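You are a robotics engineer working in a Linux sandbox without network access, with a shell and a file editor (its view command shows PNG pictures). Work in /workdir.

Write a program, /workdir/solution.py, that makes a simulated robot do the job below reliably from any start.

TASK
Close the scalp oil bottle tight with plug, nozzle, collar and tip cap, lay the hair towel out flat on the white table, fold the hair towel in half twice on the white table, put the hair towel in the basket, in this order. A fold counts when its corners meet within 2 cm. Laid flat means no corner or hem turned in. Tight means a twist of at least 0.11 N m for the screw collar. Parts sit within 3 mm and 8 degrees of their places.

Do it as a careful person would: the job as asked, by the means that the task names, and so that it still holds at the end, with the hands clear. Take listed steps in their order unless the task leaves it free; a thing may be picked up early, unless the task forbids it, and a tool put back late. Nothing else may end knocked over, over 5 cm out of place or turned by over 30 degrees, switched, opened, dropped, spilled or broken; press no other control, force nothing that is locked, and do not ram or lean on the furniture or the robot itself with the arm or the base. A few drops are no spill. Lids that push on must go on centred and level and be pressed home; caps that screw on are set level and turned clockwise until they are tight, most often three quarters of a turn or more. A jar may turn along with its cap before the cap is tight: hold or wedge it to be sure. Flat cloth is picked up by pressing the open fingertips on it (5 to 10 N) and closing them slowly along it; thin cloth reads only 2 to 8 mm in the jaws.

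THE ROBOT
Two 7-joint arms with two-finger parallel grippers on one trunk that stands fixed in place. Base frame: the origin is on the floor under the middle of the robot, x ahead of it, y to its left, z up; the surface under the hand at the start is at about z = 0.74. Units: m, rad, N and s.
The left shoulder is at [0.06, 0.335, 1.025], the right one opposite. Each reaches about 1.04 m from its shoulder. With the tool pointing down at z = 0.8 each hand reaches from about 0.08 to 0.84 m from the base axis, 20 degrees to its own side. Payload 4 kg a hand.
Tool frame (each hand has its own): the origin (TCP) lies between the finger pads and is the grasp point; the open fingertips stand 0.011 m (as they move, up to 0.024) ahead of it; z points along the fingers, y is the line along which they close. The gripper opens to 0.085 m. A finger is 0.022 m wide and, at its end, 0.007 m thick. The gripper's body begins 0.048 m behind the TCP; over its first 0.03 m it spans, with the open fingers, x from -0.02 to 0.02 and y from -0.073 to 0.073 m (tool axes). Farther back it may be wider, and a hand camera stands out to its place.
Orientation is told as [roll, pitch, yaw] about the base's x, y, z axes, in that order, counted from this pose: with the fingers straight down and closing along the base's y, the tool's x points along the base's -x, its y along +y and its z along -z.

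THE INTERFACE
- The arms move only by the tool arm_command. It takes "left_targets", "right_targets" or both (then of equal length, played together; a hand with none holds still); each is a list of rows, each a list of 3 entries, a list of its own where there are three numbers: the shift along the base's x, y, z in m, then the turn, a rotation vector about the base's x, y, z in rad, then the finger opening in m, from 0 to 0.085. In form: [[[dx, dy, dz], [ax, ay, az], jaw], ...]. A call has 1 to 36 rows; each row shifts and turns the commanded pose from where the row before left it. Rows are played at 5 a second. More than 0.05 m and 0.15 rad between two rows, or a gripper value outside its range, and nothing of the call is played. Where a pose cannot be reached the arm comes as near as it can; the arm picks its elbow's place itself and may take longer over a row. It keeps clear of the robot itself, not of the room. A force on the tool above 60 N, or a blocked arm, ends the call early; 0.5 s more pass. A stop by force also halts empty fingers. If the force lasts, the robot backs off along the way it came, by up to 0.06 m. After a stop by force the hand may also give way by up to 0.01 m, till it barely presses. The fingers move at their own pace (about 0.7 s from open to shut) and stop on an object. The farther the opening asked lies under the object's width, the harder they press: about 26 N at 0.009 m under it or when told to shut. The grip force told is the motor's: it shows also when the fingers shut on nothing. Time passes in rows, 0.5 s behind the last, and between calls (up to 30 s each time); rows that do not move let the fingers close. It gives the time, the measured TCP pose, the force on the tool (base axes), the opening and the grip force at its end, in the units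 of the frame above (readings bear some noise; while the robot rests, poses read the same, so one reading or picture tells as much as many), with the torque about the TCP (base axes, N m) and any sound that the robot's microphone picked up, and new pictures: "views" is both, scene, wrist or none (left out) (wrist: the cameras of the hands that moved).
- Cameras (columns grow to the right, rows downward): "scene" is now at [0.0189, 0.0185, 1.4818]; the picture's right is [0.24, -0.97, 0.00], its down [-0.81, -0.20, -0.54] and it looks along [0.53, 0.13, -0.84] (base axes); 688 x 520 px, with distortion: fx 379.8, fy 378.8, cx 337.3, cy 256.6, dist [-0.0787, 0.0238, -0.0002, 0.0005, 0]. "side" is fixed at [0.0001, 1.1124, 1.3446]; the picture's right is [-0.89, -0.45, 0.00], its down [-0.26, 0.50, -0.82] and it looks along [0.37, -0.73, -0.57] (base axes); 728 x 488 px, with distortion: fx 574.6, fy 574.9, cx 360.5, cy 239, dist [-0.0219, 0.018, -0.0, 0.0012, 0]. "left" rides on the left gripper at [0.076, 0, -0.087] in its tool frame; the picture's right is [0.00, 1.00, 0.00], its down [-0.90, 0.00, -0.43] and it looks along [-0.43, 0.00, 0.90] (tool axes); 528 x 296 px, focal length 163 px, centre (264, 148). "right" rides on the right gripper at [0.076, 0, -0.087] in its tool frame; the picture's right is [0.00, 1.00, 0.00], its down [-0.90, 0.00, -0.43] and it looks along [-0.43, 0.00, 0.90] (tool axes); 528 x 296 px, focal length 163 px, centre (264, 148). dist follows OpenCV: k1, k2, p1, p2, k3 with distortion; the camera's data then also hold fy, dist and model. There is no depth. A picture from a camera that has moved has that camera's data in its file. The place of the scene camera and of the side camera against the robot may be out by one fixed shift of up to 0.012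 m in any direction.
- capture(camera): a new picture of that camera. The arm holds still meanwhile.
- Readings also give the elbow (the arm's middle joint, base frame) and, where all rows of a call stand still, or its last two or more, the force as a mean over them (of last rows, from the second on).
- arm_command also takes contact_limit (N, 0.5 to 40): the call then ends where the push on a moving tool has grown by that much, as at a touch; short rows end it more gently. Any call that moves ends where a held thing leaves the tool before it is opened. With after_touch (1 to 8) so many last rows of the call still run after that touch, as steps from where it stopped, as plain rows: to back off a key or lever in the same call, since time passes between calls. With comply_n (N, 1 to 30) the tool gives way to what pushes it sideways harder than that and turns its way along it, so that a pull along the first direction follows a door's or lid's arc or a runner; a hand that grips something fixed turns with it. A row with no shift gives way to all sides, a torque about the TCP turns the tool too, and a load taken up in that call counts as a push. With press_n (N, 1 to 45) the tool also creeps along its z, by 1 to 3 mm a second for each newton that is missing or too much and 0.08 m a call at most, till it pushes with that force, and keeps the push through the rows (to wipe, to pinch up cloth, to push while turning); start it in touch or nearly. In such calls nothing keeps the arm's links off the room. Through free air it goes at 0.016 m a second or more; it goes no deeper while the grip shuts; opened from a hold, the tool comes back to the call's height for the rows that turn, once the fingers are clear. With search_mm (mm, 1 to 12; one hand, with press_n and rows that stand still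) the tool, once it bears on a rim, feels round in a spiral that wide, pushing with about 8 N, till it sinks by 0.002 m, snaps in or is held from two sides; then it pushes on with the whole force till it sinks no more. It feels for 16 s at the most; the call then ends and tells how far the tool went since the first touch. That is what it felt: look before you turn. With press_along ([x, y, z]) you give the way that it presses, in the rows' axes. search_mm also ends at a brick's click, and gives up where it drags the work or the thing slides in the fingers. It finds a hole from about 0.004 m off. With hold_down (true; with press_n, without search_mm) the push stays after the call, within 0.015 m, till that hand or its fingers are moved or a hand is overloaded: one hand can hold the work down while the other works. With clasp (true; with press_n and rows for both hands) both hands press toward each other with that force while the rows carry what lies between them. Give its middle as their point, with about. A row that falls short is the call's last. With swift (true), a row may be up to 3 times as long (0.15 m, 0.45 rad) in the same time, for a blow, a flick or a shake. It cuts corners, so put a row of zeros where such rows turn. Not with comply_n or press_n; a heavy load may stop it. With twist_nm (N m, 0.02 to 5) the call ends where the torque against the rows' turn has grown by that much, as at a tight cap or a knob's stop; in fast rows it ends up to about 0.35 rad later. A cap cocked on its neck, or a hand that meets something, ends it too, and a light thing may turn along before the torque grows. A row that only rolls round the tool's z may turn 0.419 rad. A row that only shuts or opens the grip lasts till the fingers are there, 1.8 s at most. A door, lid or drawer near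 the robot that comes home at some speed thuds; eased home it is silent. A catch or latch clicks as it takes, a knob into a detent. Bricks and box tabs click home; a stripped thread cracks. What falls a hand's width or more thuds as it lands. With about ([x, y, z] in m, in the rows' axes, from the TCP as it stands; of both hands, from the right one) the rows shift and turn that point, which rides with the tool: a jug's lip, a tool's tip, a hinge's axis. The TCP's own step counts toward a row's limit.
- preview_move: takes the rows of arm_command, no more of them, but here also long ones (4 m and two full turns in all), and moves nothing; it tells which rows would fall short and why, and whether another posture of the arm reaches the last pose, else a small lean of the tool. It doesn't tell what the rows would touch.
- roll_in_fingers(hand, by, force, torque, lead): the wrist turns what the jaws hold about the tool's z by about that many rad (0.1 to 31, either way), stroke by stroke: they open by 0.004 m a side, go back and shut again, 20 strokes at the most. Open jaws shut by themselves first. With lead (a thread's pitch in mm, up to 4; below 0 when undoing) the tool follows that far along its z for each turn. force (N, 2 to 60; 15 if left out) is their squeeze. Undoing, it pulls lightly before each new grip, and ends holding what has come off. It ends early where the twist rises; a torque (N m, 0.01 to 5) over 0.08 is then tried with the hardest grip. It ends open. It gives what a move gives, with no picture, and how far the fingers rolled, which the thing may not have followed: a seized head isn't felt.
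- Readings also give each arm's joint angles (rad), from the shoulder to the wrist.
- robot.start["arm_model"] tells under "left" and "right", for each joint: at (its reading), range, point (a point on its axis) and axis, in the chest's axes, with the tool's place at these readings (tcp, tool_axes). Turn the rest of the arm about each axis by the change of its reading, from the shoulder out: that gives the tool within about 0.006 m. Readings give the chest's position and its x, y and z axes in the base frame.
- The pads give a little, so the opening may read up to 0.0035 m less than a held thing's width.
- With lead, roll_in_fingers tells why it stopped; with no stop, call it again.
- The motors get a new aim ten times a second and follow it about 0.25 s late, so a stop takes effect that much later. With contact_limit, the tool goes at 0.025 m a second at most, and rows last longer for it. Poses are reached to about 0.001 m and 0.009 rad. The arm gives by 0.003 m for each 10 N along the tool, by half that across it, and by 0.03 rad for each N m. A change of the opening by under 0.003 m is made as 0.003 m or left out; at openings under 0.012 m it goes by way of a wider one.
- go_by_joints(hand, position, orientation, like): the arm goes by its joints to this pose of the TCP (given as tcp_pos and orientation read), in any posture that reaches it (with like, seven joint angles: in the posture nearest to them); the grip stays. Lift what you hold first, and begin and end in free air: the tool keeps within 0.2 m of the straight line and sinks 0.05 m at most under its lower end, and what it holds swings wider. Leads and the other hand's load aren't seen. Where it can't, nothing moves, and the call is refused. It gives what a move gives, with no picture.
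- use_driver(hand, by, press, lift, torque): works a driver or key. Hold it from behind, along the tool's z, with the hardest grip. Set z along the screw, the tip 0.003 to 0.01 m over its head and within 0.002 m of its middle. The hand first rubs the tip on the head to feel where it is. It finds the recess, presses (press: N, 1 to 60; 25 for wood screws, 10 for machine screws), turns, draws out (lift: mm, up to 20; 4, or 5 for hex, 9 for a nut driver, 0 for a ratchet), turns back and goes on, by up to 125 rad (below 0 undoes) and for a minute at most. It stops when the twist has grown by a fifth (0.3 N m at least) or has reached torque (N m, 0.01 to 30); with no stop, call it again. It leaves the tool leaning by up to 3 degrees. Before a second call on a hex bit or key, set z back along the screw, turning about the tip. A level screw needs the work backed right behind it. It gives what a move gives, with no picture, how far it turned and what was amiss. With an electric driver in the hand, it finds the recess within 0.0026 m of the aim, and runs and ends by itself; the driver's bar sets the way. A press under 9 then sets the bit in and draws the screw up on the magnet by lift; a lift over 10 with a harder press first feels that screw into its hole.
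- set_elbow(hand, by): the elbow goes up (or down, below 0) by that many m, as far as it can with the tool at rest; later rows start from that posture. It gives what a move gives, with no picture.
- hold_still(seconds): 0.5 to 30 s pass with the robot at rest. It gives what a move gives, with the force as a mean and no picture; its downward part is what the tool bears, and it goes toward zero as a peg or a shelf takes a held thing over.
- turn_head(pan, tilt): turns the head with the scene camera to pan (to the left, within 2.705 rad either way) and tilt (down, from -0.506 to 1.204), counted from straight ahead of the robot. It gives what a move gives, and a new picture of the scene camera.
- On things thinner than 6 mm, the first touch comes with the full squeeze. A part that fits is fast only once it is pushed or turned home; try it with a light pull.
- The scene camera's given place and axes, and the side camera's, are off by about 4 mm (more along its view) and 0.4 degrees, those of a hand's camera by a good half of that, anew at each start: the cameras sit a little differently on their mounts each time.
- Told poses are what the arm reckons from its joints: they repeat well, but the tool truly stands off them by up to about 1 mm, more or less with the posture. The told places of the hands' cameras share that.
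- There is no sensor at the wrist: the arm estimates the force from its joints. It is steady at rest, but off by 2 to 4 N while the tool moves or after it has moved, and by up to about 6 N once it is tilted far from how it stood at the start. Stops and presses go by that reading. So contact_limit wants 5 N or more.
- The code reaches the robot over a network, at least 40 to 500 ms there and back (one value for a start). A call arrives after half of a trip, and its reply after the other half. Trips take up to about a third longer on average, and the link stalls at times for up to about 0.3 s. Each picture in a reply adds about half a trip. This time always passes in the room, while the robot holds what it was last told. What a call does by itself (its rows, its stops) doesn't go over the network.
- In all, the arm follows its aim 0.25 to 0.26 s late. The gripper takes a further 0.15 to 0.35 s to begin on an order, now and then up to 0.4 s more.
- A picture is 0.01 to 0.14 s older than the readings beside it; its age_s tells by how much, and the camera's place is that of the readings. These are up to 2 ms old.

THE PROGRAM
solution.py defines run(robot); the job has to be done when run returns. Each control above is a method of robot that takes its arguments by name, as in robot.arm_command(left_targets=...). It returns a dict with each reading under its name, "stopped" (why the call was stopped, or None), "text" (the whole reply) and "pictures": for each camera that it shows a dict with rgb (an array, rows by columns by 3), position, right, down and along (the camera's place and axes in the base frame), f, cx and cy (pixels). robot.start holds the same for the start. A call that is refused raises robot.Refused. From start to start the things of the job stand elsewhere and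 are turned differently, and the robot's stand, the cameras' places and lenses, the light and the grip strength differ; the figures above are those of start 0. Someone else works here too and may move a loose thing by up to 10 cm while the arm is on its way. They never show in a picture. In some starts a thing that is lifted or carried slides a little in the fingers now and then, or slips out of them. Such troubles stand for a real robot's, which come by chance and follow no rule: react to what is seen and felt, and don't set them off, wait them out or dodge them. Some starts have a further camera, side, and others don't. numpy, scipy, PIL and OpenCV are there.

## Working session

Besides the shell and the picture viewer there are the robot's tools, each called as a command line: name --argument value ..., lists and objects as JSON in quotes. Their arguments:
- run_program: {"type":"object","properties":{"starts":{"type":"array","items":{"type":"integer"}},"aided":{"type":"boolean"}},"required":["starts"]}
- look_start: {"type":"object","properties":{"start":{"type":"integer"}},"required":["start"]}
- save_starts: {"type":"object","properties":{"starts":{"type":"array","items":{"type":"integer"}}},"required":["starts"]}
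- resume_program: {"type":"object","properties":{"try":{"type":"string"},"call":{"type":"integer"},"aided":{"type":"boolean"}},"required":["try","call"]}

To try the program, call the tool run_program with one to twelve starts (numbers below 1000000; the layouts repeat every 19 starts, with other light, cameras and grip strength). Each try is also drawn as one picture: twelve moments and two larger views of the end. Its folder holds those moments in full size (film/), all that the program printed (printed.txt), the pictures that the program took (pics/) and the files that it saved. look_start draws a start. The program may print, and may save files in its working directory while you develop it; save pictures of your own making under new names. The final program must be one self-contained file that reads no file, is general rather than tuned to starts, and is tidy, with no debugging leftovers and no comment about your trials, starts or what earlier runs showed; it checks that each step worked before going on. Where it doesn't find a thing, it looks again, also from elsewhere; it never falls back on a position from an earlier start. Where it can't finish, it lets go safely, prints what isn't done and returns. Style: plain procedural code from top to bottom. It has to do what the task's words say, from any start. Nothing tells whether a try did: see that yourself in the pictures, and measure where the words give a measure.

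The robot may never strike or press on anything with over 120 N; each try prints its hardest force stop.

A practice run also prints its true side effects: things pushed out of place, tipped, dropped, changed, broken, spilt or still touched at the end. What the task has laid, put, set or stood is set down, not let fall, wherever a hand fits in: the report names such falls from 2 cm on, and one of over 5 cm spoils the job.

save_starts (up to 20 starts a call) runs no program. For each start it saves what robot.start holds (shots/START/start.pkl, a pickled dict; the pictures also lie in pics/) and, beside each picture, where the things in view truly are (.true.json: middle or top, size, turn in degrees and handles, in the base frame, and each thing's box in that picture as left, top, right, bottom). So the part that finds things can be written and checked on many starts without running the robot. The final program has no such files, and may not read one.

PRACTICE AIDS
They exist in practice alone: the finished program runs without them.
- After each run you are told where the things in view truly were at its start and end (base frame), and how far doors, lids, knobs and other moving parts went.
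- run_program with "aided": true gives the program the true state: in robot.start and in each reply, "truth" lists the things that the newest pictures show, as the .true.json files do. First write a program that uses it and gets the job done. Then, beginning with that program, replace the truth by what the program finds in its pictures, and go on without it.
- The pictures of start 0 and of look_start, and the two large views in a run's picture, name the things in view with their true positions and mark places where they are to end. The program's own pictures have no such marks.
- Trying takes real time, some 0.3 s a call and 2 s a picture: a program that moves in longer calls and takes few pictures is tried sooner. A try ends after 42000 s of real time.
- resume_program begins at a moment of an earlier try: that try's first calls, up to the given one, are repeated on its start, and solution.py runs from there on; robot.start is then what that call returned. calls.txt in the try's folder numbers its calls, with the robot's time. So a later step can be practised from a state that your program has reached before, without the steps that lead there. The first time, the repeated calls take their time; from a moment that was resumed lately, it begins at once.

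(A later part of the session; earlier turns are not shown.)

```bash
cd /workdir && cat dev/s4.py
```

```text
# The towel's shape

def towel_outline(picture, middle, z):
    """The towel's outline, anticlockwise with a point every 2 mm, or None."""
    xy = grid(middle, 0.8)
    rgb = sample(picture, xy, z)
    _, red, blue = np.moveaxis(tones(rgb), -1, 0)
    mask = ndimage.binary_opening((red < -0.2) & (blue - red > 0.2), np.ones((3, 3)))
    if mask.sum() * CELL ** 2 < 0.008:
        return None
    green = rgb[..., 1] - rgb[..., 0]
    mask |= ndimage.binary_dilation(mask, iterations=3) & (green > 0.4 * np.median(green[mask]))
    mask = cv2.morphologyEx(mask.astype(np.uint8), cv2.MORPH_CLOSE, cv2.getStructuringElement(cv2.MORPH_ELLIPSE, (9, 9)))
    best = max(cv2.findContours(mask, cv2.RETR_EXTERNAL, cv2.CHAIN_APPROX_NONE)[0], key=cv2.contourArea)
    line = ndimage.gaussian_filter1d(xy[best[:, 0, 1], best[:, 0, 0]], 1.5, axis=0, mode="wrap")
    if cv2.contourArea(line.astype(np.float32), True) < 0:
        line = line[::-1]
    along = np.r_[0, np.cumsum(np.linalg.norm(np.diff(line, axis=0), axis=1))]
    return np.stack([np.interp(np.arange(0, along[-1], CELL), along, line[:, i]) for i in range(2)], 1)


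def edge_gap(picture, point, outward, z, reach):
    """How far outward of a point the towel's edge runs; NaN if none is seen within reach."""
    steps = np.arange(-reach - 0.008, reach + 0.008, 0.0005)
    rgb = sample(picture, point + steps[:, None, None] * outward + np.linspace(-0.008, 0.008, 5)[:, None] * across(outward), z).mean(1)
    last = max(np.flatnonzero(tones(rgb)[:, 1] < -0.18), default=0)
    if not 16 <= last < len(steps) - 16:
        return np.nan
    green = (rgb[:, 1] - rgb[:, 0])[last - 16:last + 16]
    return steps[last - 16] + 0.0005 * np.sum(green > (green[:6].mean() + green[-6:].mean()) / 2)


def corner_seen(picture, guess, outwards, z, reach):
    """The corner of the towel near a guess, from the two edges that face outwards, or None."""
    gaps = []
    for inside in (reach + 0.012, INSET):
        for out, other in (outwards, outwards[::-1]):
            gaps.append(edge_gap(picture, guess - inside * other, out, z, reach))
            guess = guess + out * np.nan_to_num(gaps[-1])
    log("   gaps", (np.array(gaps) * 1000).round(1), (guess * 1000).round(1))
    return None if np.isnan(gaps).reshape(2, 2).all(0).any() else guess


def tips_of(outline):
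    """The outline's tips: index, place, inner angle and the heading into the cloth."""
    count = int(0.045 / CELL)
    onward, back = np.roll(outline, -count, 0) - outline, np.roll(outline, count, 0) - outline
    start = np.arctan2(onward[:, 1], onward[:, 0])
    angle = (np.arctan2(back[:, 1], back[:, 0]) - start) % (2 * np.pi)
    sharpest = (angle == ndimage.minimum_filter1d(angle, 2 * count, mode="wrap")) & (angle < max(2.3, angle.min() + 0.01))
    return [{"at": i, "xy": outline[i], "angle": angle[i], "into": start[i] + angle[i] / 2} for i in np.flatnonzero(sharpest)]


def straight_hems(outline):
    """The hems that run straight from tip to tip, with the heading and length of the cloth behind them."""
    hems = []
    for first, second in itertools.permutations(tips_of(outline), 2):
        chord = second["xy"] - first["xy"]
        inward, span = across(unit(chord)), np.linalg.norm(chord)
        between = np.roll(outline, -first["at"], 0)[:(second["at"] - first["at"]) % len(outline) + 1]
        bulge = np.abs((between - first["xy"]) @ inward).max()
        blunt = [abs(tip["angle"] - 1.62) for tip in (first, second)]
        length, leg, trail = (SHORT, LONG, 0.0) if span < 0.34 else (LONG, SHORT, -np.pi / 2)
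        lack = length - 0.006 - span
        flaw = abs(lack) + bulge + 0.03 * sum(blunt)
        if bulge < 0.04 and min(blunt) < 0.45 and ((outline - first["xy"]) @ inward).max() > 0.72 * leg:
            hems.append({"tips": (first, second), "body": heading(inward), "leg": leg, "trail": trail, "lack": lack,
                         "flaw": flaw, "clean": flaw < (0.05 if leg == LONG else 0.075) and max(blunt) < 0.45})
    return hems


def four_corners(outline):
    """The corners of the four straight sides that fit an outline: near right, far right, far left and near left."""
    box = cv2.boxPoints(cv2.minAreaRect(outline.astype(np.float32))).astype(float)
    along = unit(max(np.roll(box, -1, 0) - box, key=lambda side: unit(side)[0]))
    axes = np.array([along, across(along)])
    local = outline @ axes.T
    low, high = local.min(0), local.max(0)
    side = np.argmin(np.hstack([local - low, high - local]), 1)
    inner = np.abs(local - (low + high) / 2) < (high - low) / 2 - 0.02
    lines = np.ones((4, 3))
    for k in range(4):
        own = local[(side == k) & inner[:, 1 - k % 2]]
        slope, offset = np.polyfit(own[:, 1 - k % 2], own[:, k % 2], 1) if len(own) > 9 else (0, np.r_[low, high][k])
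        lines[k, 1 - k % 2], lines[k, 2] = -slope, offset
    return np.array([np.linalg.solve(lines[[k, k - 3], :2], lines[[k, k - 3], 2]) for k in range(4)]) @ axes


def has_shape(outline, stage):
    """Whether the towel has the straight sides, the full corners and the size that it should have at a stage."""
    if outline is None:
        return False
    shape, corners = SHAPES[stage], four_corners(outline)
    sides = np.linalg.norm(np.roll(corners, -1, 0) - corners, axis=1)
    bulge = max(abs(cv2.pointPolygonTest(corners.astype(np.float32), point.tolist(), True)) for point in outline)
    gap = max(bulge, *[least_gap(outline, corner) for corner in corners])
    log("shape?", stage, sides.round(3), round(gap, 4))
    return gap < shape["gap"] and np.abs(sides - 2 * shape["sides"]).max() < shape["slack"]


def corners_meet(robot, outline):
    """Whether the top layer's corner, seen from close by as the innermost step from shade to light, lies on the outermost one."""
    _, _, far, near = four_corners(outline)
    outwards = (unit(near - far), -across(unit(near - far)))
    picture = look_down(robot, near, TABLE + 0.03, -np.pi / 2)
    corner = corner_seen(picture, near, outwards, TABLE + 0.014, 0.02)
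    if corner is None:
        return False
    steps, top = np.arange(0, 0.06, 0.0005), corner
    for out, other, inside in ((*outwards[::-1], 0.024), (*outwards, 0.008)):
        strip = top - steps[:, None, None] * out - np.linspace(inside, inside + 0.012, 13)[:, None] * other
        rise = ndimage.gaussian_filter1d(tones(sample(picture, strip, TABLE + 0.02).mean(1))[:, 0], 2, order=1)
        top = top - out * max(steps[(rise == ndimage.maximum_filter1d(rise, 7)) & (rise > 0.018)], default=0)
    corners("STAGGER %s" % ((corner - top) @ np.transpose(outwards) * 1000).round(1).tolist())
    return np.linalg.norm(top - corner) < 0.027


def look_at_towel(robot, folds):
    """The outline of the towel as the left camera sees it from above, or None."""
    shape = SHAPES[folds]
    for offset in ((0, 0), (-0.05, -0.15), (-0.05, 0.15)):
        middle, z = place["towel"] + shape["middle"] + offset, TABLE + 0.004 * (folds + 1)
        above = pose_at("left", (middle[0], middle[1] + 0.02, shape["height"]), -np.pi / 2)
        outline = towel_outline(look(robot, {"left": above, "right": aside("right")})["left"], middle, z)
        seen(outline, now["pictures"]["left"], middle, z)
        if outline is not None:
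            break
    return outline


# Holding the towel

def at_tip(tip):
    """A grip is a place and the heading along which the fingers close."""
    return {"xy": tip["xy"] + 0.042 * toward(tip["into"]), "closing": tip["into"] + np.pi / 2}


def on_hem(corner, other, body, depth, inset=INSET):
    """The grip on a hem next to a corner, with what a closer look at that corner needs."""
    outwards = (-toward(body), across(toward(body)) * np.sign((corner - other) @ across(toward(body))))
    return {"xy": corner - depth * outwards[0] - inset * outwards[1], "closing": body, "corner": corner, "outwards": outwards}


def middle_of(grips):
    return np.mean([grip["xy"] for grip in grips.values()], 0)


def grip_yaws(grips, end, turn):
    """For each hand the yaw that closes the fingers as wanted, suits its wrist and keeps its camera off the other hand."""
    def cost(yaws):
        strain, spots = 0, []
        for (hand, grip), yaw in zip(grips.items(), yaws):
            last = end + spun(grip["xy"] - middle_of(grips), turn)
            strain += max(abs(yaw - easy_yaw(hand, grip["xy"])), abs(yaw + turn - easy_yaw(hand, last))) ** 3
            spots.append([grip["xy"], grip["xy"] - LENS[0] * toward(yaw)])
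        return strain + 1000 * max(0, 0.13 - least_gap(spots[0], spots[1:]))

    choices = [nearest_turn(grip["closing"] - np.pi / 2, -np.pi, np.pi) + np.array([-np.pi, 0, np.pi]) for grip in grips.values()]
    return dict(zip(grips, min(itertools.product(*choices), key=cost)))


def pinch(robot, grips, yaws, layers):
    """Looks again at the grips from close by, presses the open fingertips on the cloth and closes them along it.

    On several layers the hand follows the closing, so that the finger on the cloth stays put and the layers don't slide."""
    jaw, press, height, tilt, thinnest = PINCHES[layers]

    def over(hand, z):
        lean = -tilt * across(toward(grips[hand]["closing"]))
        return level_pose(hand, (*grips[hand]["xy"], TABLE + z), yaws[hand]) + [0, 0, 0, 0, *lean]

    travel(robot, {hand: [over(hand, 0.19), over(hand, 0.11)] for hand in grips}, jaw=jaw, views="wrist")
    for hand, grip in grips.items():
        if now["stopped"] or np.linalg.norm(tcp(hand) - over(hand, 0.11)[:3]) > 0.03:
            return False
        if "corner" in grip:
            corner = corner_seen(now["pictures"][hand], grip["corner"], grip["outwards"], TABLE + 0.003 * layers, 0.02)
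            if corner is not None:
                grip["xy"] = grip["xy"] + corner - grip["corner"]
            elif layers > 1:
                return False
    travel(robot, {hand: [over(hand, height + 0.03), over(hand, height)] for hand in grips}, step=0.02)
    if layers == 1:
        steps = [(jaw, 0)] * 6 + [(gap, 0) for gap in np.linspace(jaw, 0.028, 5)[1:]] + [(0, 0)]
    else:
        gaps = np.arange(jaw - 0.004, 0.006 * layers, -0.004)
        steps = [(jaw, 0)] * (9 if layers == 4 else 6) + [(gaps[0], 0.0003)]
        steps += [(gap, 0.002) for gap in (*gaps[1:], 0, 0)] + [(0, 0)] * 2
    for grip in grips.values():
        grip["xy"] = grip["xy"] + sum(shift for _, shift in steps) * toward(grip["closing"])
    for _ in range(4):
        rows = {hand: [[[*(shift * toward(grip["closing"])).tolist(), 0], [0, 0, 0], float(gap)] for gap, shift in steps]
                for hand, grip in grips.items()}
        if not play(robot, rows, press_n=press)["stopped"]:
            break
        steps = [step for step in steps[:-1] if step[0] < max(map(width, grips))] + [(0, 0)]
    show("pinched", *grips)
    return all(map(holds, grips)) and min(map(width, grips)) > thinnest


def let_go(robot, hands, sweep=None):
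    """Opens the fingers and lifts them. With a sweep the hand follows the opening, so that the finger on the cloth stays put."""
    if sweep is None:
        play(robot, {hand: still(0.058) for hand in hands})
    else:
        gaps = np.arange(max(map(width, hands)) + 0.004, 0.05, 0.004)
        rows = {}
        for hand in hands:
            here = pose_of(hand)
            shifts = [[*(0.002 * i * sweep), tips_ahead(gap) - tips_ahead(0)] for i, gap in enumerate(gaps)]
            poses = [here] + [pose_at(hand, here[:3] + shift, here[3]) for shift in shifts]
            rows[hand] = [row(a, b, gap) for a, b, gap in zip(poses, poses[1:], gaps)]
        play(robot, rows)
    travel(robot, {hand: [pose_at(hand, tcp(hand) + [0, 0, 0.1], pose_of(hand)[3])] for hand in hands}, step=0.03)


def carry(robot, hold, stations, **options):
    """Takes the hands that hold the towel through stations of their middle: place, height over the table and turn."""
    paths = {hand: [pose_at(hand, (*(xy + spun(arm, turn)), TABLE + z), yaw + turn) for xy, z, turn in stations]
             for hand, (arm, yaw) in hold.items()}
    travel(robot, paths, **options)
    carried(hold, options)
    return not now["stopped"] and all(map(holds, hold))


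def put_back(robot):
    """Lays the towel back on the table with a hand that still has it."""
    log("RECOVER")
    hand = next(filter(holds, HANDS), None)
    free = [other for other in HANDS if other != hand]
    play(robot, {other: still(OPEN) for other in free})
    travel(robot, {other: [raised(other), aside(other)] for other in free})
    if hand:
        way, hold = toward(SLANT if hand == "left" else -0.3), {hand: (np.zeros(2), pose_of(hand)[3])}
        carry(robot, hold, [(tcp(hand)[:2], 0.54, 0), (place["towel"] - 0.2 * way, 0.54, 0)], step=0.03)
        carry(robot, hold, [(place["towel"] + 0.18 * way, 0.035, 0)], step=0.02)
        let_go(robot, [hand])


def bring(robot, hold, stations, step=0.015, **options):
    """Carries the towel, and puts it back if that fails."""
    brought = carry(robot, hold, stations, step=step, **options)
    if not brought:
        put_back(robot)
    return brought


def left_behind(hand, grip):
    """Whether a layer has stayed on the table behind the outer finger."""
    patch = grid(tcp(hand)[:2] - 0.027 * toward(grip["closing"]), 0.016, turn=grip["closing"])
    log("   behind", hand, np.mean(tones(sample(now["pictures"][hand], patch, TABLE + 0.003))[..., 1] < -0.18))
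    return np.mean(tones(sample(now["pictures"][hand], patch, TABLE + 0.003))[..., 1] < -0.18) > 0.3


def take_hold(robot, grips, end, turn=0.0, layers=1, wider=0.0):
    """Pinches the towel and lifts it a little, to carry it to end and turn it on the way.

    Gives each hand's offset from the middle of the grips and its yaw, as they are to be there, or None."""
    sweep = None
    if pinch(robot, grips, grip_yaws(grips, end, turn), layers):
        arms = {hand: grip["xy"] - middle_of(grips) for hand, grip in grips.items()}
        hold = {hand: (spun(arm + wider / 2 * unit(arm), turn), pose_of(hand)[3] + turn) for hand, arm in arms.items()}
        if carry(robot, hold, [(middle_of(grips), 0.055, -turn)], step=0.02, views="wrist" if layers > 1 else "none"):
            if layers == 1 or not any([left_behind(hand, grip) for hand, grip in grips.items()]):
                return hold
            sweep = -toward(grips["right"]["closing"])
    log("MISSED")
    let_go(robot, grips, sweep)
    return None


def take_up(robot, grips, body, trail, start, top, rise, wider=0.0, layers=1):
    """Lifts the towel by rise toward its body and lets it hang from top over start. The heading body is turned to trail."""
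    turn = nearest_turn(trail - body, 0)
    over = middle_of(grips) + rise * toward(body)
    hold = take_hold(robot, grips, start, turn, layers, wider)
    if hold is None or not bring(robot, hold, [(over, top, -turn), ((over + start) / 2, top, -turn / 2), (start, top, 0)], 0.03):
        return None
    play(robot, {hand: still(0, 6) for hand in grips})
    return hold


# Laying the towel out

def trail_out(robot, grips, body, tail, trail, reach, drag, rise, wider=0.0):
    """Takes the towel up and trails it out: its tail ends at tail, toward the heading trail, and the hands reach before it."""
    way = [(-drag - 0.02, reach + 0.037), (0.015 - drag, reach + 0.003), (0.045, reach - 0.02),
           (reach - 0.075, 0.09), (reach - 0.025, 0.045), (reach, 0.035)]
    stations = [(tail - gone * toward(trail), z, 0) for gone, z in way]
    hold = take_up(robot, grips, body, trail, stations[0][0], reach + 0.05, rise, wider)
    if hold is None or not bring(robot, hold, stations):
        return False
    let_go(robot, grips)
    return True


def lay_by_tip(robot, tip):
    tail = place["towel"] - 0.235 * toward(SLANT) + [0, 0.02]
    return trail_out(robot, {"left": at_tip(tip)}, tip["into"], tail, SLANT + np.pi, 0.46, 0.055, 0.09)


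def lay_by_diagonal(robot, ends):
    left, right = sorted(ends, key=lambda tip: -tip["xy"] @ toward(1.0))
    line, trail = left["xy"] - right["xy"], SLANT + np.pi / 2
    grips, wider = {"left": at_tip(left), "right": at_tip(right)}, np.clip(0.55 - np.linalg.norm(line), 0, 0.04)
    return trail_out(robot, grips, heading(across(line)), place["towel"] + 0.24 * toward(trail), trail, 0.24, 0, 0, wider)


def lay_by_hem(robot, hem, depth):
    """Lays the towel out by its near hem, toward the robot, or by its left one, toward the left."""
    lack, leg, trail = hem["lack"], hem["leg"], hem["trail"]
    turned_in = hem["clean"] and lack > 0.014
    inset = min(lack + 0.015, 0.05) if turned_in else INSET
    grips = {hand: at_tip(tip) if tip["angle"] < 1.2 else on_hem(tip["xy"], other["xy"], hem["body"], depth, inset)
             for hand, (tip, other) in zip(HANDS, (hem["tips"], hem["tips"][::-1]))}
    tail = place["towel"] + leg / 2 * toward(trail) - [0, 0 if leg == SHORT else 0.02 if hem["clean"] else 0.035]
    reach = leg - FLAP - (0 if hem["clean"] else 0.01)
    wider = 0.006 if turned_in else np.clip(lack + 0.002, 0, 0.012)
    if leg == LONG:
        return trail_out(robot, grips, hem["body"], tail, trail, reach, 0.01, leg / 2, wider)
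    # The right wrist works next to the left upper arm here, so the left arm stays bent with its elbow swung out.
    stretch["left"] = 0.65
    move(robot, "left", level_pose("left", (*grips["left"]["xy"], CLEAR), -np.pi))
    swing_elbow(robot, "left", -0.13)
    laid = trail_out(robot, grips, hem["body"], tail, trail, reach, 0.01, leg / 2, wider)
    move(robot, "right", shifted(pose_of("right"), dy=-0.15), aside("right"))
    swing_elbow(robot, "left", 0.2)
    stretch["left"] = stretch["right"]
    return laid


def flatten(robot):
    """Lays the towel out by a tip, then by its diagonal, then by its hems until it lies flat. Gives its outline or None."""
    last, misses = None, 0
    for _ in range(30):
        outline = look_at_towel(robot, 0)
        if outline is None or has_shape(outline, 0):
            return outline
        tips = sorted(tips_of(outline), key=lambda tip: -np.linalg.norm(tip["xy"] - outline.mean(0)))
        ends = max(itertools.product(tips, tips), key=lambda pair: np.linalg.norm(pair[0]["xy"] - pair[1]["xy"]))
        diagonal = ends[0]["xy"] - ends[1]["xy"]
        hems = straight_hems(outline) if cv2.contourArea(outline.astype(np.float32)) > 0.27 * LONG * SHORT else []
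        hems = [hem for hem in hems if np.cos(hem["body"] - hem["trail"]) > 0.5 and hem["trail"] != last
                and (hem["clean"] or (hem["leg"] == LONG and hem["flaw"] < 0.14))]
        if hems and last != "tip" and misses < 3:
            hem = min(hems, key=lambda hem: hem["flaw"] + 0.05 * (not hem["clean"]))
            log("ACTION hem", round(hem["trail"], 1), hem["clean"], round(hem["flaw"], 3), round(hem["lack"], 3))
            step, laid = hem["trail"], lay_by_hem(robot, hem, 0.01 + 0.005 * misses)
        elif last != "diagonal" and misses < 2 and np.linalg.norm(diagonal) > 0.485 and abs(diagonal @ toward(SLANT)) > 0.4:
            log("ACTION diagonal")
            step, laid = "diagonal", lay_by_diagonal(robot, ends)
        else:
            tip = min(tips, key=lambda tip: tip["xy"] @ toward(SLANT)) if last == "tip" and not misses else tips[misses % len(tips)]
            log("ACTION tip")
            step, laid = "tip", lay_by_tip(robot, tip)
        last, misses = (step, 0) if laid else (last, misses + 1)
    return None


# Folding the towel and putting it away

def lower_onto(robot, hold, guesses, outwards, z, offsets, way, lead, sweep=None):
    """Looks at the corners that the held ones are to meet, and brings these down on them along a way."""
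    targets = {hand: corner_seen(now["pictures"][hand], guesses[hand], outwards[hand], z, 0.06) for hand in HANDS}
    if any(target is None for target in targets.values()):
        put_back(robot)
        return
    targets = {hand: targets[hand] - INSET * outwards[hand][1] + offsets[hand] for hand in HANDS}
    turn = nearest_turn(heading(targets["left"] - targets["right"]) - heading(hold["left"][0]), 0)
    end = np.mean([targets[hand] - spun(hold[hand][0], turn) for hand in lead], 0)
    log("AIM", end.round(4), round(turn, 3))
    if bring(robot, hold, [(end - back * spun(outwards["left"][0], turn), height, turn) for back, height in way], 0.012):
        let_go(robot, HANDS, sweep)


def fold_once(robot, outline):
    """Takes the towel up by its near hem, combs its tail over the table's edge, lays half of it down and brings the hem back.

    The upper layer is set a little to the left, for the second fold takes that much of the outer layer."""
    right, _, _, left = four_corners(outline)
    body = heading(across(right - left))
    grips = {"left": on_hem(left, right, body, 0.01), "right": on_hem(right, left, body, 0.01)}
    tail, ahead = np.array([place["edge"] + 0.06, place["towel"][1] - 0.007]), toward(0)
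    stations = [(tail + gone * ahead, z, 0) for gone, z in ((-0.085, 0.41), (0.06, 0.41), (0.269, 0.2), (0.184, 0.175))]
    hold = take_up(robot, grips, body, 0, stations[0][0], LONG + 0.01, 0.1, 0.002)
    if hold and bring(robot, hold, stations, views="wrist"):
        outwards = {"left": (-ahead, across(ahead)), "right": (-ahead, -across(ahead))}
        guesses = {hand: tail + SHORT / 2 * outwards[hand][1] for hand in HANDS}
        offsets = {"left": np.array([0.037, 0.0115]), "right": np.array([0.047, 0.0115])}
        lower_onto(robot, hold, guesses, outwards, TABLE + 0.003, offsets, ((0.075, 0.135), (0.03, 0.09), (0, 0.062)), HANDS)


def fold_twice(robot, outline):
    """Pinches both layers at the right side and carries them over to the left side.

    A thicker pinch holds more of the cloth beyond the fingers, so the hands stop shorter with it."""
    near, far, far_left, near_left = four_corners(outline)
    ahead = across(unit(far - near))
    grips = {"left": on_hem(far, near, heading(ahead), 0.014), "right": on_hem(near, far, heading(ahead), 0.014)}
    hold = take_hold(robot, grips, (near_left + far_left) / 2, layers=2)
    stations = [(middle_of(grips) + gone * ahead, z, 0) for gone, z in ((0.025, 0.075), (0.1, 0.125))]
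    if hold and bring(robot, hold, stations, views="wrist"):
        outwards = {hand: (ahead, grips[hand]["outwards"][1]) for hand in HANDS}
        guesses = {"left": far_left - 0.01 * ahead, "right": near_left - 0.01 * ahead}
        short = np.interp(width("right"), [0.0058, 0.0064], [0.0265, 0.031])
        offsets = dict.fromkeys(HANDS, 0.003 * across(ahead) - short * ahead)
        way = ((0.06, 0.1), (0.03, 0.07), (0.008, 0.052), (0, 0.043))
        lower_onto(robot, hold, guesses, outwards, TABLE + 0.009, offsets, way, ["right"], ahead)


def fold(robot, outline, folds):
    """Makes the next fold, trying again while the towel lies as before. Gives its new outline or None."""
    for _ in range(3):
        (fold_once, fold_twice)[folds](robot, outline)
        outline = look_at_towel(robot, folds + 1)
        log("FOLD%d" % (folds + 1), now["clock"])
        if has_shape(outline, folds + 1):
            return outline if folds == 0 or corners_meet(robot, outline) else None
        outline = look_at_towel(robot, folds)
        if not has_shape(outline, folds):
            break
    return None


def lay_in_basket(robot, outline):
    """Pinches all layers next to the corners, closing toward the towel's middle, and trails it into the basket along that line."""
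    right, _, _, left = four_corners(outline)
    body, (middle, turn), slant, bite = heading(across(right - left)), place["basket"], 0.43, V["bite"]
    depth, inset = bite * toward(slant) + [0, SHORT / 4 - LONG / 4 * np.tan(slant)]
    grips = {"right": dict(on_hem(left, right, body, depth, inset), closing=body - slant)}
    trail, tail = turn - slant, toward(slant) @ [LONG / 4, SHORT / 4]
    reach = tail + LONG / 4 / np.cos(slant) - 0.033 - bite
    way = ((-0.012, reach + 0.099), (-0.008, reach + 0.039), (0.03, reach),
           (reach - 0.07, 0.104), (reach - 0.02, 0.066), (reach - 0.004, 0.052))
    stations = [(middle + (tail - gone) * toward(trail), z, 0) for gone, z in way]
    hold = take_up(robot, grips, body - slant, trail, stations[0][0], stations[0][1], 0.1, layers=4)
    if hold:
        carry(robot, {"right": (np.zeros(2), nearest_turn(trail - np.pi / 2, hold["right"][1], np.pi))}, stations[1:], step=0.015)
        let_go(robot, grips, -toward(trail))


def look_at_basket(robot):
    """Notes where the basket stands. Gives the towel's outline if some of it lies in the basket, or None."""
    for shift in (0.04, -0.04):
        middle = place["basket"][0]
        above = pose_at("right", (middle[0] + shift, middle[1], 1.08), -np.pi)
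        picture = look(robot, {"left": aside("left"), "right": above})["right"]
        basket = find_dish(picture, DISHES["basket"], middle, 0.6)
        if basket:
            place["basket"] = basket
            break
    outline = towel_outline(picture, middle, TABLE + 0.02)
    seen(outline, picture, middle, TABLE + 0.02)
    log("   in basket?", outline is not None and max(outside("basket", xy) for xy in outline))
    return outline if outline is not None and min(outside("basket", xy) for xy in outline) < 0 else None


def stow(robot, outline):
    """Puts the folded towel in the basket, trying again while it lies folded on the table. Gives its outline there, or None."""
    for _ in range(4):
        look_at_basket(robot)
        lay_in_basket(robot, outline)
        outline = look_at_basket(robot)
        if outline is not None:
            return outline
        outline = look_at_towel(robot, 2)
        if not has_shape(outline, 2):
            break
    return None


def take_out(robot, outline):
    """Takes the towel out of the basket, by a tip that lies clear of its walls or else by its middle. Gives whether it is out."""
    for misses in range(6):
        tips = sorted(tips_of(outline), key=lambda tip: -np.linalg.norm(tip["xy"] - outline.mean(0)))
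        spots = [*map(at_tip, tips), {"xy": outline.mean(0), "closing": 0.0}]
        clear = [grip for grip in spots if abs(outside("basket", grip["xy"])) > 0.045] or spots[-1:]
        log("TAKE OUT", len(clear))
        if take_hold(robot, {"right": clear[misses % len(clear)]}, place["towel"]):
            put_back(robot)
        outline = look_at_basket(robot)
        if outline is None:
            return True
    return False
```

```bash
cd /workdir && cat dev/s5.py dev/rz.py && cat dev/s2.py
```

```text
# The job

def do_job(robot):
    """Does the steps in their order, and starts over with the towel where a fold comes undone. Gives how many are done."""
    if not survey(robot):
        print("The towel, the tray or the basket is not to be seen.")
        return 0
    if not close_bottle(robot):
        return 0
    log("BOTTLE", now["clock"])
    for tries_left in (4, 3, 2, 1, 0):
        outline = flatten(robot)
        if outline is None:
            return 1
        log("FLAT", now["clock"])
        for folds in (0, 1):
            if outline is not None:
                outline = fold(robot, outline, folds)
        stowed = None if outline is None else stow(robot, outline)
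        if stowed is not None:
            if has_shape(stowed, 3) and max(outside("basket", xy) for xy in stowed) < 0.01:
                return 4
            if not (tries_left and take_out(robot, stowed)):
                return 2
    return 2 if outline is None else 3


def hands_off(robot):
    """Sets down what is still held, opens the fingers and draws the hands back."""
    for hand in filter(holds, HANDS):
        move(robot, hand, shifted(pose_of(hand), dz=TABLE + 0.03 - tcp(hand)[2]), step=0.005, contact_limit=8)
    for hand in HANDS:
        if tcp(hand)[2] < CLEAR - 0.01 or not jaws[hand]:
            play(robot, {hand: still(OPEN)})
            move(robot, hand, shifted(pose_of(hand), *(-0.1 * tool_axes(pose_of(hand))[:, 2])))


def run(robot):
    steps = ("close the bottle", "lay the towel out flat", "fold it twice", "put it in the basket")
    done = 0
    try:
        done = do_job(robot)
    except robot.Refused as refusal:
        print("The robot refused a move:", refusal)
    hands_off(robot)
    print("Not done: " + ", ".join(steps[done:]) + "." if steps[done:] else "The job is done.")


_job, _pinch, _let_go, _meet, _behind, _stow, _shape = do_job, pinch, let_go, corners_meet, left_behind, stow, has_shape
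KINDS = {"A": (0.018, 0.24), "B": (0.023, 0.24), "D": (0.018, 0.16), "E": (0.018, 0.3)}


def close_bottle(robot):
    return True


def glance(robot, tag):
    if V.get("late"):
        note(robot.capture(camera="right"))
        corners("%s %s tcp %s w %s" % (tag, V["late"], (tcp("right") * 1000).round().tolist(), width("right")))


def pinch(robot, grips, yaws, layers):
    V["late"] = {1: None, 2: None, 4: "S" + V["kind"] + "c" * V["cycle"]}[layers]
    out = _pinch(robot, grips, yaws, layers)
    glance(robot, "PINCHED")
    return out


def let_go(robot, hands, sweep=None):
    _let_go(robot, hands, sweep)
    if not V["cycle"]:
        glance(robot, "LEFT")


def corners_meet(robot, outline):
    log("MEET", _meet(robot, outline))
    return True


def left_behind(hand, grip):
    return _behind(hand, grip) or V["cycle"]


def kind(k):
    V.update(kind=k, bite=KINDS[k][0])
    PINCHES[4] = (0.066, 15, 0.047, KINDS[k][1], 0.008)


def stow(robot, outline):
    V["stows"] += 1
    if V["stows"] == 1:
        V["cycle"] = True
        for k in V["order"][:-1]:
            kind(k)
            look(robot, {"left": aside("left")})
            lay_in_basket(robot, outline)
            outline = look_at_towel(robot, 2)
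            if not has_shape(outline, 2):
                log("CYCLE SPOILT")
                break
        V["cycle"] = False
    kind(V["order"][-1])
    return _stow(robot, outline)


def has_shape(outline, stage):
    good = _shape(outline, stage)
    if stage == 3:
        log("STOWED", good, now["clock"], round(time.time() - T0))
    return good and not (stage == 3 and V["stows"] == 1)


def do_job(robot):
    k = int(now_start(robot)) % 4
    V.update(cap=6600, peek=False, stows=0, cycle=False, order=("ABEDA", "BEADB", "EABDA", "BAEDB")[k])
    kind("A")
    log("START", k)
    try:
        return _job(robot)
    except TimeoutError:
        log("CAP")
        return 0


def now_start(robot):
    return robot.start["pictures"]["left"]["rgb"][:20, :20].sum()


# Moving the hands

def note(reply):
    """Keeps a reply's readings, takes the colour cast off its pictures and puts their cameras where they truly sit."""
    now.update(reply)
    now["pictures"] = {hand: dict(picture) for hand, picture in (reply.get("pictures") or {}).items() if hand in HANDS}
    for hand, picture in now["pictures"].items():
        picture["rgb"] = 200 * np.minimum(picture["rgb"] / whites[hand], 255 / whites[hand].max())
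        picture["axes"] = np.array([picture["right"], picture["down"], picture["along"]])
        picture["position"] = picture["position"] + mounts[hand] @ picture["axes"]
    watch(reply)
    return now


def tcp(hand):
    return np.array(now[hand + "_tcp_pos"], float)


def width(hand):
    return now[hand + "_width"]


def holds(hand):
    return width(hand) > jaws[hand] + 0.0015


def tool_axes(pose):
    """A pose is x, y, z, the yaw of the upright tool, and its lean about the base's x and y."""
    return rot([pose[4], pose[5], 0]) @ rot([0, 0, pose[3]]) @ DOWN


def easy_yaw(hand, xy):
    """The yaw at which the last joint stands in the middle of its range."""
    return heading(np.asarray(xy[:2]) - SHOULDER[hand][:2]) - np.pi


def pose_of(hand):
    axes = Rotation.from_euler("xyz", now[hand + "_orientation"]).as_matrix() @ DOWN
    lean = np.cross([0, 0, -1], axes[:, 2])
    lean = unit(lean) * np.arctan2(np.linalg.norm(lean), -axes[2, 2])
    wound = now[hand + "_joint angles"][6] * (-1 if hand == "left" else 1)
    yaw = nearest_turn(heading(-(rot(-lean) @ axes)[:, 0]), easy_yaw(hand, tcp(hand)) + wound)
    return np.array([*tcp(hand), yaw, lean[0], lean[1]])


def reachable(hand, pose):
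    upper, fore, wrist = 0.421, 0.314, 0.31
    fingers = tool_axes(pose)[:, 2]
    line = pose[:3] - wrist * fingers - SHOULDER[hand]
    span = np.linalg.norm(line)
    if not 0.252 < span < stretch[hand]:
        return False
    line /= span
    along = (upper ** 2 - fore ** 2 + span ** 2) / (2 * span)
    elbow = along * line + np.sqrt(upper ** 2 - along ** 2) * unit(np.array([0, 0, 1]) - line[2] * line)
    return (span * line - elbow) @ fingers / fore > np.cos(1.8)


def upright(xy, z, yaw):
    return np.array([xy[0], xy[1], z, yaw, 0, 0])


def shifted(pose, dx=0.0, dy=0.0, dz=0.0):
    return pose + np.array([dx, dy, dz, 0, 0, 0])


def pose_at(hand, point, yaw=None):
    """The pose at a point, leaning from or to the shoulder no more than the reach asks for."""
    out = toward(easy_yaw(hand, point) + np.pi)
    yaw = easy_yaw(hand, point) if yaw is None else yaw
    way = 1 if np.linalg.norm(np.add(point, [0, 0, 0.31]) - SHOULDER[hand]) > 0.26 else -1
    for angle in way * np.arange(0, 1.6, 0.02):
        pose = np.array([*point, yaw, angle * out[1], -angle * out[0]])
        if reachable(hand, pose):
            break
    return pose


def level_pose(hand, point, yaw):
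    """The pose at a point with both fingertips at one height: it leans only about the line along which they close."""
    out = easy_yaw(hand, point) + np.pi
    way = nearest_turn(yaw, out, np.pi)
    for lean in sorted(np.arange(-0.3, 0.62, 0.02), key=abs):
        twist = np.sign(out - way) * np.clip(2 * lean, 0, min(abs(out - way), 0.25))
        x, y = toward(way + twist)
        pose = np.array([*point, yaw + twist, lean * y, -lean * x])
        if reachable(hand, pose):
            return pose
    return pose_at(hand, point, yaw)


def raised(hand):
    here = pose_of(hand)
    return pose_at(hand, (*here[:2], max(here[2], CLEAR)), here[3])


def aside(hand):
    return pose_at(hand, (0.46, place["towel"][1] + (0.36 if hand == "left" else -0.36), 1.02))


def row(first, second, jaw):
    turn = Rotation.from_matrix(tool_axes(second) @ tool_axes(first).T).as_rotvec()
    return [(second - first)[:3].tolist(), turn.tolist(), float(jaw)]


def still(jaw, count=1):
    return [[[0, 0, 0], [0, 0, 0], float(jaw)] for _ in range(count)]


def play(robot, rows, views="none", **options):
    count = len(next(iter(rows.values())))
    for first in range(0, count, 36):
        part = {hand + "_targets": own[first:first + 36] for hand, own in rows.items()}
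        note(robot.arm_command(**part, views=views, **options))
        jaws.update({hand: own[first:first + 36][-1][2] for hand, own in rows.items()})
        if now["stopped"]:
            break
    return now


def travel(robot, paths, step=0.045, jaw=None, **options):
    """Takes each hand through its list of poses; the hands pass their n-th poses together."""
    at = {hand: pose_of(hand) for hand in paths}
    rows = {hand: [] for hand in paths}
    for leg in zip(*paths.values()):
        goals = dict(zip(paths, leg))
        need = max(max(np.linalg.norm(goals[hand][:3] - at[hand][:3]) / step,
                       np.linalg.norm(goals[hand][3:] - at[hand][3:]) / 0.135) for hand in paths)
        for hand in paths:
            poses = np.linspace(at[hand], goals[hand], max(1, int(np.ceil(need))) + 1)
            rows[hand] += [row(a, b, jaws[hand] if jaw is None else jaw) for a, b in zip(poses, poses[1:])]
        at = goals
    play(robot, rows, **options)
    shortfall(at, options)
    return now


def move(robot, hand, *poses, **options):
    return travel(robot, {hand: poses}, **options)


def twisted(hand):
    return abs(now[hand + "_joint angles"][2]) > 1.2 or now[hand + "_joint angles"][1] < -0.2


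def by_joints(robot, hand, pose, like=None):
    """Takes a free hand to a pose by the joints, in the posture like these or with the elbow over the line to the wrist."""
    way, easy = -1 if hand == "left" else 1, easy_yaw(hand, pose)
    like = like or [way * (easy + np.pi), 0.4, 0.0, 1.4, 0.0, 1.35, way * (pose[3] - easy)]
    orientation = Rotation.from_matrix(tool_axes(pose) @ DOWN).as_euler("xyz")
    try:
        note(robot.go_by_joints(hand=hand, position=pose[:3].tolist(), orientation=orientation.tolist(), like=like))
        show("by joints", hand)
    except robot.Refused as refusal:
        print("The", hand, "arm keeps its posture:", refusal)


def swing_elbow(robot, hand, by):
    try:
        note(robot.set_elbow(hand=hand, by=by))
        log("elbow", now[hand + "_elbow"])
    except robot.Refused as refusal:
        print("The", hand, "elbow stays where it is:", refusal)


def look(robot, poses):
    """Lifts the free hands, takes them to poses and gives their cameras' pictures."""
    travel(robot, {hand: [raised(hand), pose] for hand, pose in poses.items()}, jaw=OPEN, views="wrist")
    astray = [hand for hand in HANDS[::-1] if hand in poses and (twisted(hand) or np.linalg.norm(tcp(hand) - poses[hand][:3]) > 0.05)]
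    for hand in astray:
        by_joints(robot, hand, poses[hand])
    if astray:
        play(robot, {hand: still(OPEN) for hand in poses}, views="wrist")
    return now["pictures"]


# Finding things

def survey(robot):
    """Finds the towel, the table's edge, the tray and the basket from high above, and picks the places to work at."""
    for hand in HANDS:
        picture = robot.start["pictures"][hand]
        whites[hand], mounts[hand] = table_colour(picture["rgb"]), mount_error(picture)
    note(robot.start)
    for x, y in ((0.5, 0.28), (0.58, 0.4), (0.42, 0.18)):
        poses = {"left": pose_at("left", (x, y, 1.16), -np.pi), "right": pose_at("right", (x, y - 0.48, 1.14), -np.pi)}
        for hand in filter(twisted, HANDS):
            by_joints(robot, hand, poses[hand])
        pictures = look(robot, poses)
        heap = towel_outline(pictures["left"], np.array([x, y - 0.1]), TABLE + 0.02)
        if heap is None:
            continue
        edge = front_edge(pictures["left"], heap.mean(0))
        tray = find_dish(pictures["left"], DISHES["tray"], heap.mean(0) + [0, 0.3], 0.8)
        basket = find_dish(pictures["right"], DISHES["basket"], heap.mean(0) - [0, 0.33], 0.64)
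        if edge and tray and basket:
            place.update(heap=heap, edge=edge, tray=tray, basket=basket, towel=np.array([edge + 0.25, basket[0][1] + 0.327]))
            return True
    return False


def outside(name, xy):
    """How far a place lies outside the rim of the tray or the basket; below 0 inside it."""
    middle, turn = place[name]
    return (np.abs(spun(xy - middle, -turn)) - np.array(DISHES[name]["sides"]) / 2).max()


def foot_at(xy):
    return TRAY_FLOOR if outside("tray", xy) < 0 else TABLE


def search(robot, names):
    """Looks over the tray and, where that isn't enough, round it. Notes where the things stand, or None."""
    place.update(dict.fromkeys(names))
    for offset in ((0, 0), (-0.07, -0.14), (0.08, -0.1), (-0.03, 0.12)):
        middle = place["tray"][0] + offset
        picture = look(robot, {"left": pose_at("left", (middle[0] - 0.04, middle[1], 0.96), -np.pi)})["left"]
        for name in names:
            if place[name] is None:
                place[name] = find_round(picture, ROUND[name], TRAY_FLOOR, middle, 0.3)
        if all(place[name] is not None for name in names):
            return True
    return False


def look_down(robot, xy, z, yaw):
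    """The left camera's picture from 0.15 m straight above a point."""
    here, pose = pose_of("left"), upright(xy + LENS[0] * toward(yaw), z + 0.15 + LENS[2], yaw)
    far = np.linalg.norm(here[:2] - pose[:2]) > 0.02 or abs(here[3] - yaw) > 0.1
    over = [upright(here, max(here[2], CLEAR), here[3]), upright(pose, CLEAR, yaw)] if far else []
    return move(robot, "left", *over, pose, jaw=0.05, views="wrist")["pictures"]["left"]


def clear_yaw(name):
    """The yaw at which the left hand keeps clear of the bottle and the other parts while it looks at a thing and grips it."""
    others = [place[other] for other in PARTS if other != name and place[other] is not None]

    def room(yaw):
        ahead, side = toward(yaw), across(toward(yaw))
        spans = ((LENS[0], 0.06), (0, 0.06), (-LENS[0], 0.04))
        hand = [along * ahead + way * half * side for along, half in spans for way in (-1, 0, 1)]
        fingers = [way * (ROUND[name]["width"] / 2 + 0.013) * side for way in (-1, 1)]
        return min(least_gap(place[name] + hand, place["bottle"]) - 0.04, least_gap(place[name] + fingers, others) - 0.025, 0.025)

    return max(place["yaw"] + np.arange(0, 4.5, 0.2), key=room) if name in PARTS else place["yaw"]


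def locate(robot, name):
    """Measures an upright thing from straight above, and searches anew if it has moved. Gives the hand's yaw, or None."""
    thing = ROUND[name]
    for _ in range(6):
        if place[name] is None and not search(robot, [name]):
            break
        guess, foot, yaw = place[name], foot_at(place[name]), clear_yaw(name)
        picture = look_down(robot, guess, foot + thing["ring"][0], yaw)
        place[name] = find_round(picture, thing, foot, guess, 0.12)
        if place[name] is not None and np.linalg.norm(place[name] - guess) < 0.007:
            place[name], share = round_middle(picture, thing, foot, place[name])
            measured(name, place[name], share)
            if share > 0.3:
                return yaw
            place[name] = None
    return None
```

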